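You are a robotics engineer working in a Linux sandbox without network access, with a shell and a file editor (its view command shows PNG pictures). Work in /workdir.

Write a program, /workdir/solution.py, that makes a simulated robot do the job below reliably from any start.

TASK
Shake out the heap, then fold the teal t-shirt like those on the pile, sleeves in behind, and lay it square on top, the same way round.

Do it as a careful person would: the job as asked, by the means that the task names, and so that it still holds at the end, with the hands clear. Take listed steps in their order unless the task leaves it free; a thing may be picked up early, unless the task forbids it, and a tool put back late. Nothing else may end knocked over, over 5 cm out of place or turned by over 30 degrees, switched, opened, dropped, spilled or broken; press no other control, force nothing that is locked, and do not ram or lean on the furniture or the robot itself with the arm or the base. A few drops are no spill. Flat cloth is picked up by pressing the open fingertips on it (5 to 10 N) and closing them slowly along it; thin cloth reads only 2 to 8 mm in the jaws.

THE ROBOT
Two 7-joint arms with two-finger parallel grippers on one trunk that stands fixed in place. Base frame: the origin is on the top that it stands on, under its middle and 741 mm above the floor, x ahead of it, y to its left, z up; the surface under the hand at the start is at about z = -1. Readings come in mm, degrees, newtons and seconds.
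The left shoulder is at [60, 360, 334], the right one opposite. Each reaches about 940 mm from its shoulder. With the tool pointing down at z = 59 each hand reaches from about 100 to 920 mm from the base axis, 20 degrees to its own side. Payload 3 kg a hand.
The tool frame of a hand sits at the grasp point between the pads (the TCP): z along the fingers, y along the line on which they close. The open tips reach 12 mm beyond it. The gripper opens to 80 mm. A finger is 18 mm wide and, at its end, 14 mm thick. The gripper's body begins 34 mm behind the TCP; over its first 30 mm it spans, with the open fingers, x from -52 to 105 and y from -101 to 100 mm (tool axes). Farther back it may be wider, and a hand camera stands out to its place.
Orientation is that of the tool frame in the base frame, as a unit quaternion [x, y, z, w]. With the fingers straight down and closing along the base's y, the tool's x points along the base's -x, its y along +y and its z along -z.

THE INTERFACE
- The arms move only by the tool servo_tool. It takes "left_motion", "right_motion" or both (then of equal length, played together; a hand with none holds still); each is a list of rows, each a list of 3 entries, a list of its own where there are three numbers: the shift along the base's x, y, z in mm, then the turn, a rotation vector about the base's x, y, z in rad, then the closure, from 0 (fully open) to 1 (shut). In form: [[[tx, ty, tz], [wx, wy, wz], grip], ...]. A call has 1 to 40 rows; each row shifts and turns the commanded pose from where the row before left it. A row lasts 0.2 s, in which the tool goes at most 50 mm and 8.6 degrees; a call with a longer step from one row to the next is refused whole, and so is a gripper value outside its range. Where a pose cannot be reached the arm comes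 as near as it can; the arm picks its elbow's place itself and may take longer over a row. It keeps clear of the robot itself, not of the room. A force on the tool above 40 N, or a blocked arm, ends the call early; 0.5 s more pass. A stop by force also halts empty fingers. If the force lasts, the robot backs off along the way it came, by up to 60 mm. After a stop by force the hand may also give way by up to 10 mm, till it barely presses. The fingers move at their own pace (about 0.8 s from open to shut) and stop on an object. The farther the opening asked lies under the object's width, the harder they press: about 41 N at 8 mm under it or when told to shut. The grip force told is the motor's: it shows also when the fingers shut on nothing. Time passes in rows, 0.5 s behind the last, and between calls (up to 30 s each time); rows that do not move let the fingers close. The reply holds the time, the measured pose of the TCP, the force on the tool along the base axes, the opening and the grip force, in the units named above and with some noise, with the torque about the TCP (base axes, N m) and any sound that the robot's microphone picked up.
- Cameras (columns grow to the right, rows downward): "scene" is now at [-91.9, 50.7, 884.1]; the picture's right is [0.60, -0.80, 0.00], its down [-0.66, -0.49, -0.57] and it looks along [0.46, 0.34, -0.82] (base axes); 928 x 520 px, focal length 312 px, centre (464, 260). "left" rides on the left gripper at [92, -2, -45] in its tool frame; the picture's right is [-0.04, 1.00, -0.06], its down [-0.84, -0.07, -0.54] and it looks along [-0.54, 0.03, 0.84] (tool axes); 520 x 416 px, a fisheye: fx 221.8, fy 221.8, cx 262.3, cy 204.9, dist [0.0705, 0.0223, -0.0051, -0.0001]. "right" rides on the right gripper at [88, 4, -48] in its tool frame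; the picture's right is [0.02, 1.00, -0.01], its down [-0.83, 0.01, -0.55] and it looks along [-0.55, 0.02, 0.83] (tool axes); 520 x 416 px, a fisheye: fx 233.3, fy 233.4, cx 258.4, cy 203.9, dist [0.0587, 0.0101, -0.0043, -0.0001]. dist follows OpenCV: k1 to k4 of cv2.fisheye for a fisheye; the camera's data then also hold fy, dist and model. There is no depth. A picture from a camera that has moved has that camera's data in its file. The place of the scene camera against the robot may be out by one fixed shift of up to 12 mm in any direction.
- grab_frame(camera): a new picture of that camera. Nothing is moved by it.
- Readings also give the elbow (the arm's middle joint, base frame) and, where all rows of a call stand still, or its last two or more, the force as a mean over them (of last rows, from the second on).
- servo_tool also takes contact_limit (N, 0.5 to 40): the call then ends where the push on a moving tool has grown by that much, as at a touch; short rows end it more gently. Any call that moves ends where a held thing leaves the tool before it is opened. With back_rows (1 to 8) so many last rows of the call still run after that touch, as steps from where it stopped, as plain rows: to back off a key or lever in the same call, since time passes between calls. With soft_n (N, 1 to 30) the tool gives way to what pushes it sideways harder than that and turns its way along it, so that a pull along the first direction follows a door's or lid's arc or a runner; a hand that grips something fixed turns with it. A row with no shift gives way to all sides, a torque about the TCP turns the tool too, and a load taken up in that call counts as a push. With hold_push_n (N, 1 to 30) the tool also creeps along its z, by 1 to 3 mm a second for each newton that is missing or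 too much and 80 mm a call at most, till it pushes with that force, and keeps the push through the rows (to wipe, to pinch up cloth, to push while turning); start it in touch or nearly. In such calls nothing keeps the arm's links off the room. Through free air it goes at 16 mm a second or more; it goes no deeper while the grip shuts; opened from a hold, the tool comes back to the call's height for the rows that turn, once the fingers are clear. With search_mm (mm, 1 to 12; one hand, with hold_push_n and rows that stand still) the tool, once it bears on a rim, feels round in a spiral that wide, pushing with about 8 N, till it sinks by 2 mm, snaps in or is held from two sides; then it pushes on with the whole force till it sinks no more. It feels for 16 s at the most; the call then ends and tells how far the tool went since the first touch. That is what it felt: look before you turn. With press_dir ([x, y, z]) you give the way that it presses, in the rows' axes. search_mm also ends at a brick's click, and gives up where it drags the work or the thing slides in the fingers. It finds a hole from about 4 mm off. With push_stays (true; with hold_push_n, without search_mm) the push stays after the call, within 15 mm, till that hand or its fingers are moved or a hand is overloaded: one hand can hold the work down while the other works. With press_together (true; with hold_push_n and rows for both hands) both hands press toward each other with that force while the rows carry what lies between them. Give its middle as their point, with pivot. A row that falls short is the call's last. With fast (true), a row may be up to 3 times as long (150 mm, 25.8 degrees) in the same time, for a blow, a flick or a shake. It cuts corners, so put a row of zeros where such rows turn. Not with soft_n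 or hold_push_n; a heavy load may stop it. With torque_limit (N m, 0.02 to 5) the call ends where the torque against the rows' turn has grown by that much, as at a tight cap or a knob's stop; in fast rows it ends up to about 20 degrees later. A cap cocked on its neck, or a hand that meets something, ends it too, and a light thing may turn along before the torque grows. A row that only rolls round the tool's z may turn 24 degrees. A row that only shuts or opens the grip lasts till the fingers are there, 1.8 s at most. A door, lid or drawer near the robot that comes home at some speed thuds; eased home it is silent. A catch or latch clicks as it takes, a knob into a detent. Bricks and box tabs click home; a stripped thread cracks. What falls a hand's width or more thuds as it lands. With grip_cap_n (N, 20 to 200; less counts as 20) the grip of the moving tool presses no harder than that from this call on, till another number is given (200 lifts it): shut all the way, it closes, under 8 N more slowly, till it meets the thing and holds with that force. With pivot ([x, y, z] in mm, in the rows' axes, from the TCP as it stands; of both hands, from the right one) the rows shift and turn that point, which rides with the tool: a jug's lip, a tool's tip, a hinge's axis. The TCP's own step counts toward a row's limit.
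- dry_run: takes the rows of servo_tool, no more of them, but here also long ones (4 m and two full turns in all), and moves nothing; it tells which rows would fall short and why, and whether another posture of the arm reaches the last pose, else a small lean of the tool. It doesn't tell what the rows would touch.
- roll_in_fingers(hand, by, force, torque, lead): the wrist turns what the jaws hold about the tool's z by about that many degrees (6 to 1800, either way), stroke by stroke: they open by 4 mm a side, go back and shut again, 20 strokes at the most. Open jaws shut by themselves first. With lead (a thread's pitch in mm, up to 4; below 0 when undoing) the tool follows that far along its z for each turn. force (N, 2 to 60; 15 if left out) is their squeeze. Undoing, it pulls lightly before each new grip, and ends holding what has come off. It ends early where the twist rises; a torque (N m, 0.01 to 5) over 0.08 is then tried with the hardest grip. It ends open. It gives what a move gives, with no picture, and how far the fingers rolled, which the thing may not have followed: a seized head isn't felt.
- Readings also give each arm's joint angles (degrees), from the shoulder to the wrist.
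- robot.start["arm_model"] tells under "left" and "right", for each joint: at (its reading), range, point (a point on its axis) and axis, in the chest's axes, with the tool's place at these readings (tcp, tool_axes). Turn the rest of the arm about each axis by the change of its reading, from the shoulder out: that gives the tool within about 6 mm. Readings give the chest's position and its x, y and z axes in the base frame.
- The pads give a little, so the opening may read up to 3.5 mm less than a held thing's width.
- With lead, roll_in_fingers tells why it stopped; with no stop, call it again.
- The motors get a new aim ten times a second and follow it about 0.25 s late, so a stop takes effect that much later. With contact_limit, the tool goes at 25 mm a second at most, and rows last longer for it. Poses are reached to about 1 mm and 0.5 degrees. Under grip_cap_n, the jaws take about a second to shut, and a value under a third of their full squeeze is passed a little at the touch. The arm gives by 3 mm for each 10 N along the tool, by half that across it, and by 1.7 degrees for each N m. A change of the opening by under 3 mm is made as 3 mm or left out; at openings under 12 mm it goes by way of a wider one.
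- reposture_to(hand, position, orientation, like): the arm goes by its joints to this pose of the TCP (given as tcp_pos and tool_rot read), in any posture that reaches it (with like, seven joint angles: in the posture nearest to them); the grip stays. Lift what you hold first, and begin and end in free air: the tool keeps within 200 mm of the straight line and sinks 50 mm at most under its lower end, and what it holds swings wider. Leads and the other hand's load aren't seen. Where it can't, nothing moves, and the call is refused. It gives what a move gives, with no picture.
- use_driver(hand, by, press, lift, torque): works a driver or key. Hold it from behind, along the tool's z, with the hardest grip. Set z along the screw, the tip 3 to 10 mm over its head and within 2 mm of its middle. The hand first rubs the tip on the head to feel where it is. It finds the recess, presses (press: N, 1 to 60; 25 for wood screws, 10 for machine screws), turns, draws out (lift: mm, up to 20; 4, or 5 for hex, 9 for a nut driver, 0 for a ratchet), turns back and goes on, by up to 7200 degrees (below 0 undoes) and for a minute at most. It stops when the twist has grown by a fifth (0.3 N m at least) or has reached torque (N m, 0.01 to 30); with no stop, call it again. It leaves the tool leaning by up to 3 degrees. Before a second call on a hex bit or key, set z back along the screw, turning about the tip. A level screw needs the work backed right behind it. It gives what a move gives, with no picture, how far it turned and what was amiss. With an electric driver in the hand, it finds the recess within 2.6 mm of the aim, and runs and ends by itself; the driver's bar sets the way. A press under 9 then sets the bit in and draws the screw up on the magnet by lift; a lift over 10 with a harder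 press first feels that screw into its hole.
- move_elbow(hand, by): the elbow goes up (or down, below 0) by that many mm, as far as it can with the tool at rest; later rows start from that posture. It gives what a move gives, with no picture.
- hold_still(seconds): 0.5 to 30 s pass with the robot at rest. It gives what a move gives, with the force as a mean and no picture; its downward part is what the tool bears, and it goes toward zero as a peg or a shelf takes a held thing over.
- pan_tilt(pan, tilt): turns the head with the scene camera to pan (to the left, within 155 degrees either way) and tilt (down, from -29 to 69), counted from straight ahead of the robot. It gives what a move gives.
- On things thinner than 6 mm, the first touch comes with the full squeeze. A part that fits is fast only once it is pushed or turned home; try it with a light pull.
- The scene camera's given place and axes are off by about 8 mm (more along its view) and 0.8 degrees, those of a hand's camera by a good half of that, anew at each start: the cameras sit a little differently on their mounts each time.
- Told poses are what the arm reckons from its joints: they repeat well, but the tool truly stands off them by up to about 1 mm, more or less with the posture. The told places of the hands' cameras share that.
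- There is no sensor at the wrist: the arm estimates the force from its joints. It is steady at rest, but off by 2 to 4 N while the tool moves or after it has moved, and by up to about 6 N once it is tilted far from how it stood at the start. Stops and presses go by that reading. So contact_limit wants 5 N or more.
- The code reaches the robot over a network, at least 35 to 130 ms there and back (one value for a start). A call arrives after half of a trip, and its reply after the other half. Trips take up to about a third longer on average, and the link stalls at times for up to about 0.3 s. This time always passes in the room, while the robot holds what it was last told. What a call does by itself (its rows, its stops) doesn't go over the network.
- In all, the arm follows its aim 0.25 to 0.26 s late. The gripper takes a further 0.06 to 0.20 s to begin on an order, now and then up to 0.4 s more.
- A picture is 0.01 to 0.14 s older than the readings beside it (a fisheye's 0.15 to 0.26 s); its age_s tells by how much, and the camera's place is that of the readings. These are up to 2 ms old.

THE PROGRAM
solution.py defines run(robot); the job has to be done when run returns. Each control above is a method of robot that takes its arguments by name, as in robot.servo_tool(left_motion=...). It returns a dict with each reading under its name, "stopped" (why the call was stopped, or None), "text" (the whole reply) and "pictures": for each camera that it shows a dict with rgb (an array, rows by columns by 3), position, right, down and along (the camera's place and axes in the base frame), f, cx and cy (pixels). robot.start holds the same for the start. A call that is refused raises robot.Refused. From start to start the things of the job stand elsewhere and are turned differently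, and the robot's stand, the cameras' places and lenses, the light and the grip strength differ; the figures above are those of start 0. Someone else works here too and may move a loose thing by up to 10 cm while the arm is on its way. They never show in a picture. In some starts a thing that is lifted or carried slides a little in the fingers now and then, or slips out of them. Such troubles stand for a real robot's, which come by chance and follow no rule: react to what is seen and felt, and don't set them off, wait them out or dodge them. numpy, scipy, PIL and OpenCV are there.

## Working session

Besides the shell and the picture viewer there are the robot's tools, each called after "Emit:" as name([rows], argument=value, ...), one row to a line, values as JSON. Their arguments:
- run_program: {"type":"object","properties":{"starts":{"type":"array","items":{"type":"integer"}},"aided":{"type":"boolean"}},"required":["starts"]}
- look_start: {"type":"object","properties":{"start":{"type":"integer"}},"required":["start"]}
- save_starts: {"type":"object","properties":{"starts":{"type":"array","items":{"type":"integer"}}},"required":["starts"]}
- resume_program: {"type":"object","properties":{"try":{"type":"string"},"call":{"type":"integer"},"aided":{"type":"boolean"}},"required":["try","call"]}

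Start 0 reads:
t: 0.0
left_tcp_pos: [436.5, 510.6, 328.8]
left_tool_rot: [0.0, 1.0, 0.0, 0.0]
left_contact_force: [0.0, 0.0, 0.0]
left_moment: [0.0, 0.0, 0.0]
left_finger_gap: 79.9
left_grip_force: 0.1
left_joint angles: [-21.7, -24.6, 0.0, 144.5, -0.1, 60.1, -21.8]
left_elbow: [6.9, 339.0, 656.1]
right_tcp_pos: [530.0, 79.7, 281.0]
right_tool_rot: [0.0, 1.0, 0.0, 0.0]
right_contact_force: [0.0, 0.0, 0.0]
right_moment: [0.0, 0.0, 0.0]
right_finger_gap: 79.9
right_grip_force: 0.0
right_joint angles: [39.7, 19.0, 3.8, 100.6, -1.5, 60.4, 44.1]
right_elbow: [196.0, -239.9, 606.0]
chest position: [0.1, -0.0, 334.0]
chest axes: [[1.0, 0.0, 0.0], [0.0, 1.0, 0.0], [0.0, 0.0, 1.0]]
head pan, tilt: [36.6, 55.1]
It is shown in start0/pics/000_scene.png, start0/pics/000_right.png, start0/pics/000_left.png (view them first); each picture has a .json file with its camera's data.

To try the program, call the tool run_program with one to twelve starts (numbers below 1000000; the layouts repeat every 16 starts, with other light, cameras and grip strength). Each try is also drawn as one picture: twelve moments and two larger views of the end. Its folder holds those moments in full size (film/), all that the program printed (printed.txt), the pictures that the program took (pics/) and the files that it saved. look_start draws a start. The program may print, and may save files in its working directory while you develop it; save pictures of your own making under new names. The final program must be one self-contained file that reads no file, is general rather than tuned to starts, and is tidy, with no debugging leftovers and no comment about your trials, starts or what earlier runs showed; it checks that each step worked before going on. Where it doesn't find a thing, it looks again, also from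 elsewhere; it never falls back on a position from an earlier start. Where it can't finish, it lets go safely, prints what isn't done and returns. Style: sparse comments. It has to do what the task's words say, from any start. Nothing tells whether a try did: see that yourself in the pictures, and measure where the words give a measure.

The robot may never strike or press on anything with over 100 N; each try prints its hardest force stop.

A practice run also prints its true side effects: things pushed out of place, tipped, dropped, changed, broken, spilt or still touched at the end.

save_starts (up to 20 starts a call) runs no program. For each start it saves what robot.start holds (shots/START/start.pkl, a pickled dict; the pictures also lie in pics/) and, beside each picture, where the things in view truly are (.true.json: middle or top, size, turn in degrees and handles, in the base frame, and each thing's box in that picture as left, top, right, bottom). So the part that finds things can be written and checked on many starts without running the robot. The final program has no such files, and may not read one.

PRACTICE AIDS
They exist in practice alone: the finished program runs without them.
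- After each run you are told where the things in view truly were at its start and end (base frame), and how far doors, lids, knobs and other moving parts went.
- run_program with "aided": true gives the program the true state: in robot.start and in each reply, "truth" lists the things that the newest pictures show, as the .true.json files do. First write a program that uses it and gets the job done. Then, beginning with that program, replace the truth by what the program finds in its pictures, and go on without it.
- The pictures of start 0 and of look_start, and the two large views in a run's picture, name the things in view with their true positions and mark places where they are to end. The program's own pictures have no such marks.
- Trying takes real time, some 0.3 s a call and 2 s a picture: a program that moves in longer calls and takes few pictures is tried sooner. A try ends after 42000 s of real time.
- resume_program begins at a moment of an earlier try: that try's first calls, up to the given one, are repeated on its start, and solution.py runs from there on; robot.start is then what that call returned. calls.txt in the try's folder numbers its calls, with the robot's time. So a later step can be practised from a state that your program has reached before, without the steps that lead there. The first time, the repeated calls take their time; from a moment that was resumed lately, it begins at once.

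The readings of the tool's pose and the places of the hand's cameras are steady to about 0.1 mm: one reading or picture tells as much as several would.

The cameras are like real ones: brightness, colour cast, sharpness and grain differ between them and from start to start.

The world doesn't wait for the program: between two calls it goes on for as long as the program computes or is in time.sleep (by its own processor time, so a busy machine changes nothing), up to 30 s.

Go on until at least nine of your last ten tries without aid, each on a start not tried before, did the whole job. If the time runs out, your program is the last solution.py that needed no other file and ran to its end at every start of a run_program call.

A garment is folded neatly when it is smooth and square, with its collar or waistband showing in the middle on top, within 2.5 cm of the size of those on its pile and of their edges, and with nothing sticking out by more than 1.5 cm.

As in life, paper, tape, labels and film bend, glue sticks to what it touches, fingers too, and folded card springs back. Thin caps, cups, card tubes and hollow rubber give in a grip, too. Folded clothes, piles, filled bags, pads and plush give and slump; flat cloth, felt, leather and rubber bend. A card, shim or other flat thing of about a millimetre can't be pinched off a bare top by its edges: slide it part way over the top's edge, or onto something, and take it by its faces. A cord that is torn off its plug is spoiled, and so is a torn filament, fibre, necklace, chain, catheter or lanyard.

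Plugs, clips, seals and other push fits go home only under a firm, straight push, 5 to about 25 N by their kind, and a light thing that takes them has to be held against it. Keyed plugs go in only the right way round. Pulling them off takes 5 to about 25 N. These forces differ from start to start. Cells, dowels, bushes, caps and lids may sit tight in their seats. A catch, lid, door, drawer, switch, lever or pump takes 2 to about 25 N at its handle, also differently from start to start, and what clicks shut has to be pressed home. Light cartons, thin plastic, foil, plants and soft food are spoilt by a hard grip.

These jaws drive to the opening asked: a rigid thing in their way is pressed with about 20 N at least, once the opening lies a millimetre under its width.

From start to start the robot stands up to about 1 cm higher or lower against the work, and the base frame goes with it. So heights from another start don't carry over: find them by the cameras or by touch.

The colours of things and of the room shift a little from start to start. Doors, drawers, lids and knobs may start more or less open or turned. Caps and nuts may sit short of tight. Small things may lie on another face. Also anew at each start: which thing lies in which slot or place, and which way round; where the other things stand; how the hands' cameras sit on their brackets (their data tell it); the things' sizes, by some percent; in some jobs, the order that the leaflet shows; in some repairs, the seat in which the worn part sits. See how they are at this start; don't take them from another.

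```bash
cd /workdir; ls -laR . | head -50; cat start0/pics/*.json; nproc; free -g; python3 -c "import sys, cv2, numpy, scipy; print(sys.version, cv2.__version__, numpy.__version__, scipy.__version__)"
```

```text
.:
total 16
drwxr-xr-x  4 agent agent 4096 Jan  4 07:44 .
drwxr-xr-x 22 root  root  4096 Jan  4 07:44 ..
drwxr-xr-x  2 agent agent 4096 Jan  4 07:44 pics
drwxr-xr-x  3 agent agent 4096 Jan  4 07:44 start0

./pics:
total 8
drwxr-xr-x 2 agent agent 4096 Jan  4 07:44 .
drwxr-xr-x 4 agent agent 4096 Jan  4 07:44 ..

./start0:
total 12
drwxr-xr-x 3 agent agent 4096 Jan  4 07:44 .
drwxr-xr-x 4 agent agent 4096 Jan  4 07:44 ..
drwxr-xr-x 2 agent agent 4096 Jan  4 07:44 pics

./start0/pics:
total 1248
drwxr-xr-x 2 agent agent   4096 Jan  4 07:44 .
drwxr-xr-x 3 agent agent   4096 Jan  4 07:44 ..
-rw-r--r-- 1 agent agent    272 Jan  1  1970 000_left.json
-rw-r--r-- 1 agent agent 327131 Jan  1  1970 000_left.png
-rw-r--r-- 1 agent agent    270 Jan  1  1970 000_right.json
-rw-r--r-- 1 agent agent 287529 Jan  1  1970 000_right.png
-rw-r--r-- 1 agent agent    193 Jan  1  1970 000_scene.json
-rw-r--r-- 1 agent agent 638734 Jan  1  1970 000_scene.png
{"position": [345.9, 508.7, 374.0], "right": [0.0398, 0.9973, 0.0621], "down": [0.8384, -0.0671, 0.5409], "along": [0.5436, 0.0305, -0.8388], "f": 221.8, "cx": 262.3, "cy": 204.9, "fy": 221.8, "dist": [0.0705, 0.0223, -0.0051, -0.0001], "model": "fisheye", "age_s": 0.172}{"position": [442.3, 84.6, 329.8], "right": [-0.0184, 0.9997, 0.0132], "down": [0.8324, 0.008, 0.5541], "along": [0.5539, 0.0212, -0.8323], "f": 233.3, "cx": 258.4, "cy": 203.9, "fy": 233.4, "dist": [0.0587, 0.0101, -0.0043, -0.0001], "model": "fisheye", "age_s": 0.205}{"position": [-91.9, 50.7, 884.1], "right": [0.5964, -0.8027, 0.0], "down": [-0.658, -0.4889, -0.5728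], "along": [0.4597, 0.3416, -0.8197], "f": 312.4, "cx": 464.0, "cy": 260.0, "age_s": 0.042}2
               total        used        free      shared  buff/cache   available
Mem:               3           0           3           0           0           3
Swap:              0           0           0
3.13.15 (main, Aug  5 2026, 12:25:43) [GCC 15.3.0] 4.12.0 2.3.5 1.16.1
```

View /workdir/start0/pics/000_scene.png

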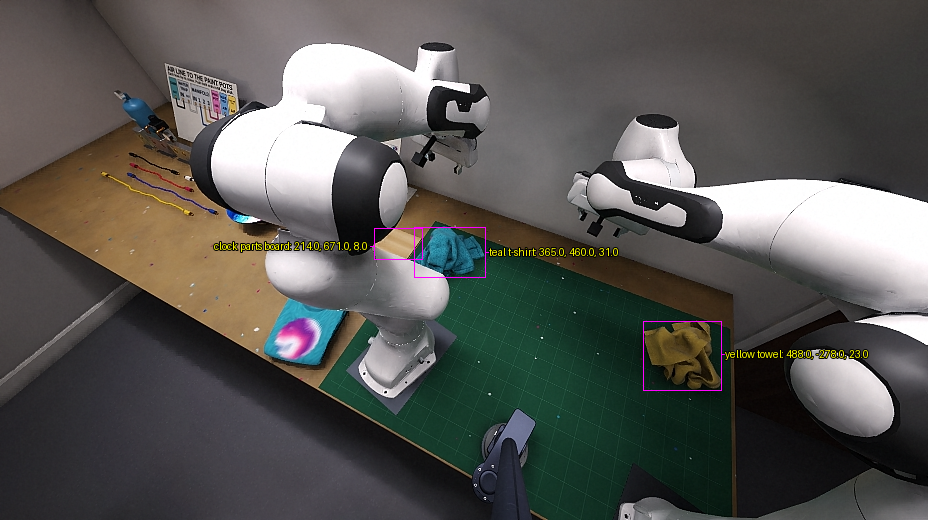

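View /workdir/start0/pics/000_right.png

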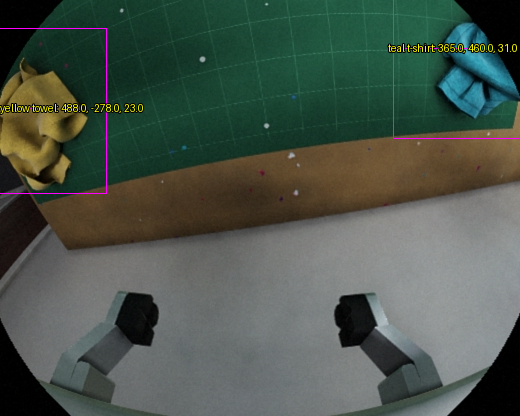

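View /workdir/start0/pics/000_left.png

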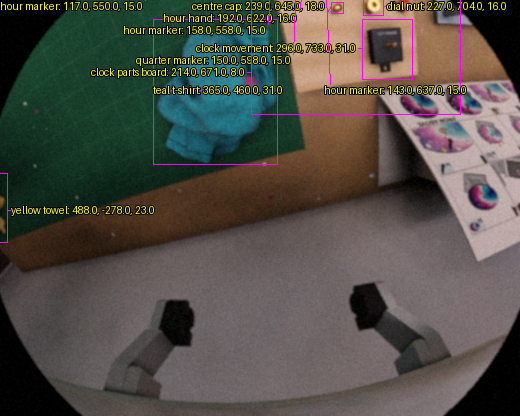

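Emit:
save_starts(starts=[0,1,2,3,4,5,6,7,8,9,10,11,12,13,14,15])

```text
shots/0: start.pkl, pics/000_scene.true.json, pics/000_right.true.json, pics/000_left.true.json
shots/1: start.pkl, pics/000_scene.true.json, pics/000_right.true.json, pics/000_left.true.json
shots/2: start.pkl, pics/000_scene.true.json, pics/000_right.true.json, pics/000_left.true.json
shots/3: start.pkl, pics/000_scene.true.json, pics/000_right.true.json, pics/000_left.true.json
shots/4: start.pkl, pics/000_scene.true.json, pics/000_right.true.json, pics/000_left.true.json
shots/5: start.pkl, pics/000_scene.true.json, pics/000_right.true.json, pics/000_left.true.json
shots/6: start.pkl, pics/000_scene.true.json, pics/000_right.true.json, pics/000_left.true.json
shots/7: start.pkl, pics/000_scene.true.json, pics/000_right.true.json, pics/000_left.true.json
shots/8: start.pkl, pics/000_scene.true.json, pics/000_right.true.json, pics/000_left.true.json
shots/9: start.pkl, pics/000_scene.true.json, pics/000_right.true.json, pics/000_left.true.json
shots/10: start.pkl, pics/000_scene.true.json, pics/000_right.true.json, pics/000_left.true.json
shots/11: start.pkl, pics/000_scene.true.json, pics/000_right.true.json, pics/000_left.true.json
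shots/12: start.pkl, pics/000_scene.true.json, pics/000_right.true.json, pics/000_left.true.json
shots/13: start.pkl, pics/000_scene.true.json, pics/000_right.true.json, pics/000_left.true.json
shots/14: start.pkl, pics/000_scene.true.json, pics/000_right.true.json, pics/000_left.true.json
shots/15: start.pkl, pics/000_scene.true.json, pics/000_right.true.json, pics/000_left.true.json
```

```bash
cd /workdir; ls shots/0 shots/0/pics; cat shots/0/pics/000_scene.true.json; echo; python3 -c "
import pickle
d=pickle.load(open('shots/0/start.pkl','rb'))
for k,v in d.items():
    if k!='pictures': print(k,':',v)
print({k:{a:(b if a!='rgb' else b.shape) for a,b in v.items()} for k,v in d['pictures'].items()})
"
python3 -c "
from PIL import Image
for g in range(4):
    W=Image.new('RGB',(928*2,520*2))
    for i in range(4):
        W.paste(Image.open(f'shots/{g*4+i}/pics/000_scene.png'),((i%2)*928,(i//2)*520))
    W.save(f'/tmp/m{g}.png')
"; pip list 2>/dev/null; which gcc g++ cc clang
```

```text
shots/0:
pics
start.pkl

shots/0/pics:
000_left.json
000_left.png
000_left.true.json
000_right.json
000_right.png
000_right.true.json
000_scene.json
000_scene.png
000_scene.true.json
{"time_s": 0.0, "things": [{"name": "teal t-shirt", "centre": [365.0, 460.0, 31.0], "corners": [[255.0, 487.0, 2.0], [438.0, 357.0, 7.0], [471.0, 441.0, 0.0], [273.0, 540.0, 2.0]], "top_z": 110.0, "own_corners": [[289.0, 437.0, 0.0], [357.0, 462.0, 0.0], [436.0, 376.0, 0.0], [294.0, 522.0, 0.0]], "lies_open": 0.21, "neck": [451.0, 458.0, 4.0], "box": [414, 227, 485, 277]}, {"name": "centre cap", "centre": [239.0, 645.0, 18.0], "size": [12.0, 12.0, 10.0], "yaw": 101.0, "tilt": 0, "foot_top_z": [13.0, 23.0]}, {"name": "clock movement", "centre": [296.0, 733.0, 31.0], "size": [56.0, 72.0, 52.0], "yaw": -79.0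, "tilt": 0, "foot_top_z": [5.0, 56.0]}, {"name": "hour hand", "centre": [192.0, 622.0, 16.0], "size": [13.0, 52.0, 6.0], "yaw": -169.0, "tilt": 0, "foot_top_z": [13.0, 19.0]}, {"name": "hour marker", "centre": [158.0, 558.0, 15.0], "size": [12.0, 12.0, 14.0], "yaw": 101.0, "tilt": 0, "foot_top_z": [7.0, 22.0]}, {"name": "dial nut", "centre": [227.0, 704.0, 16.0], "size": [22.0, 22.0, 7.0], "yaw": 101.0, "tilt": 0, "foot_top_z": [13.0, 20.0]}, {"name": "quarter marker", "centre": [150.0, 598.0, 15.0], "size": [15.0, 15.0, 14.0], "yaw": 101.0, "tilt": 0, "foot_top_z": [7.0, 22.0]}, {"name": "clock parts board", "centre": [214.0, 671.0, 8.0], "size": [230.0, 280.0, 18.0], "yaw": -79.0, "tilt": 0, "foot_top_z": [-1.0, 16.0], "box": [374, 228, 422, 259]}, {"name": "yellow towel", "centre": [488.0, -278.0, 23.0], "corners": [[384.0, -259.0, 21.0], [453.0, -374.0, 22.0], [612.0, -276.0, 5.0], [498.0, -174.0, 0.0]], "top_z": 78.0, "own_corners": [[384.0, -259.0, 21.0], [464.0, -347.0, 0.0], [582.0, -244.0, 0.0], [415.0, -225.0, 0.0]], "lies_open": 0.19, "box": [643, 321, 721, 390]}, {"name": "hour marker", "centre": [143.0, 637.0, 15.0], "size": [12.0, 12.0, 14.0], "yaw": 101.0, "tilt": 0, "foot_top_z": [7.0, 22.0]}, {"name": "hour marker", "centre": [117.0, 550.0, 15.0], "size": [12.0, 12.0, 14.0], "yaw": 101.0, "tilt": 0, "foot_top_z": [7.0, 22.0]}]}
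stopped : None
text : t: 0.0
left_tcp_pos: [436.5, 510.6, 328.8]
left_tool_rot: [0.0, 1.0, 0.0, 0.0]
left_contact_force: [0.0, 0.0, 0.0]
left_moment: [0.0, 0.0, 0.0]
left_finger_gap: 79.9
left_grip_force: 0.1
left_joint angles: [-21.7, -24.6, 0.0, 144.5, -0.1, 60.1, -21.8]
left_elbow: [6.9, 339.0, 656.1]
right_tcp_pos: [530.0, 79.7, 281.0]
right_tool_rot: [0.0, 1.0, 0.0, 0.0]
right_contact_force: [0.0, 0.0, 0.0]
right_moment: [0.0, 0.0, 0.0]
right_finger_gap: 79.9
right_grip_force: 0.0
right_joint angles: [39.7, 19.0, 3.8, 100.6, -1.5, 60.4, 44.1]
right_elbow: [196.0, -239.9, 606.0]
chest position: [0.1, -0.0, 334.0]
chest axes: [[1.0, 0.0, 0.0], [0.0, 1.0, 0.0], [0.0, 0.0, 1.0]]
head pan, tilt: [36.6, 55.1]
t : 0.0
left_tcp_pos : [436.5, 510.6, 328.8]
left_tool_rot : [0.0, 1.0, 0.0, 0.0]
left_contact_force : [0.0, 0.0, 0.0]
left_moment : [0.0, 0.0, 0.0]
left_finger_gap : 79.9
left_grip_force : 0.1
left_joint angles : [-21.7, -24.6, 0.0, 144.5, -0.1, 60.1, -21.8]
left_elbow : [6.9, 339.0, 656.1]
right_tcp_pos : [530.0, 79.7, 281.0]
right_tool_rot : [0.0, 1.0, 0.0, 0.0]
right_contact_force : [0.0, 0.0, 0.0]
right_moment : [0.0, 0.0, 0.0]
right_finger_gap : 79.9
right_grip_force : 0.0
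right_joint angles : [39.7, 19.0, 3.8, 100.6, -1.5, 60.4, 44.1]
right_elbow : [196.0, -239.9, 606.0]
chest position : [0.1, -0.0, 334.0]
chest axes : [[1.0, 0.0, 0.0], [0.0, 1.0, 0.0], [0.0, 0.0, 1.0]]
head pan, tilt : [36.6, 55.1]
arm_model : {'left': {'at': [-21.74, -24.61, -0.04, 144.5, -0.06, 60.12, -21.78], 'range': [[-164.0, 164.0], [-99.0, 99.0], [-164.0, 164.0], [6.0, 174.0], [-164.0, 164.0], [-33.0, 179.0], [-209.0, 119.0]], 'point': [[60.0, 360.0, 0.0], [60.0, 360.0, 0.0], [-62.2, 311.3, 287.3], [7.4, 339.1, 321.7], [354.8, 477.8, 201.9], [354.8, 477.8, 201.9], [436.5, 510.5, 94.9]], 'axis': [[0.0, 0.0, -1.0], [-0.3704, 0.9289, 0.0], [0.3868, 0.1542, -0.9092], [-0.3709, 0.9287, -0.0003], [-0.8052, -0.3215, 0.4983], [-0.3705, 0.9288, 0.0006], [0.0003, -0.0005, 1.0]], 'slides': [False, False, False, False, False, False, False], 'tcp': [436.5, 510.5, -5.1], 'tool_axes': [[-1.0, 0.0006, 0.0003], [0.0006, 1.0, 0.0005], [-0.0003, 0.0005, -1.0]]}, 'right': {'at': [39.71, 19.05, 3.81, 100.57, -1.47, 60.4, 44.06], 'range': [[-164.0, 164.0], [-99.0, 99.0], [-164.0, 164.0], [6.0, 174.0], [-164.0, 164.0], [-33.0, 179.0], [-209.0, 119.0]], 'point': [[60.0, -360.0, 0.0], [60.0, -360.0, 0.0], [139.3, -294.1, 298.7], [195.7, -240.2, 271.9], [466.6, 18.7, 154.1], [466.6, 18.7, 154.1], [529.9, 79.8, 47.1]], 'axis': [[0.0, 0.0, 1.0], [-0.6389, 0.7693, 0.0], [0.2511, 0.2085, 0.9452], [-0.6858, 0.7275, 0.0217], [0.6255, 0.6043, -0.4936], [-0.6951, 0.7189, -0.0005], [0.0007, -0.0001, -1.0]], 'slides': [False, False, False, False, False, False, False], 'tcp': [530.0, 79.8, -52.9], 'tool_axes': [[-1.0, 0.0006, -0.0007], [0.0006, 1.0, -0.0001], [0.0007, -0.0001, -1.0]]}}
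{'scene': {'position': array([-91.9,  50.7, 884.1]), 'right': array([ 0.5964, -0.8027,  0.    ]), 'down': array([-0.658 , -0.4889, -0.5728]), 'along': array([ 0.4597,  0.3416, -0.8197]), 'f': 312.4, 'cx': 464.0, 'cy': 260.0, 'age_s': 0.042, 'rgb': (520, 928, 3)}, 'right': {'position': array([442.3,  84.6, 329.8]), 'right': array([-0.0184,  0.9997,  0.0132]), 'down': array([0.8324, 0.008 , 0.5541]), 'along': array([ 0.5539,  0.0212, -0.8323]), 'f': 233.3, 'cx': 258.4, 'cy': 203.9, 'fy': 233.4, 'dist': array([ 0.0587,  0.0101, -0.0043, -0.0001]), 'model': 'fisheye', 'age_s': 0.205, 'rgb': (416, 520, 3)}, 'left': {'position': array([345.9, 508.7, 374. ]), 'right': array([0.0398, 0.9973, 0.0621]), 'down': array([ 0.8384, -0.0671,  0.5409]), 'along': array([ 0.5436,  0.0305, -0.8388]), 'f': 221.8, 'cx': 262.3, 'cy': 204.9, 'fy': 221.8, 'dist': array([ 0.0705,  0.0223, -0.0051, -0.0001]), 'model': 'fisheye', 'age_s': 0.172, 'rgb': (416, 520, 3)}}which: no gcc in (/usr/local/sbin:/usr/local/bin:/usr/sbin:/usr/bin:/sbin:/bin)
which: no g++ in (/usr/local/sbin:/usr/local/bin:/usr/sbin:/usr/bin:/sbin:/bin)
which: no cc in (/usr/local/sbin:/usr/local/bin:/usr/sbin:/usr/bin:/sbin:/bin)
which: no clang in (/usr/local/sbin:/usr/local/bin:/usr/sbin:/usr/bin:/sbin:/bin)
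```

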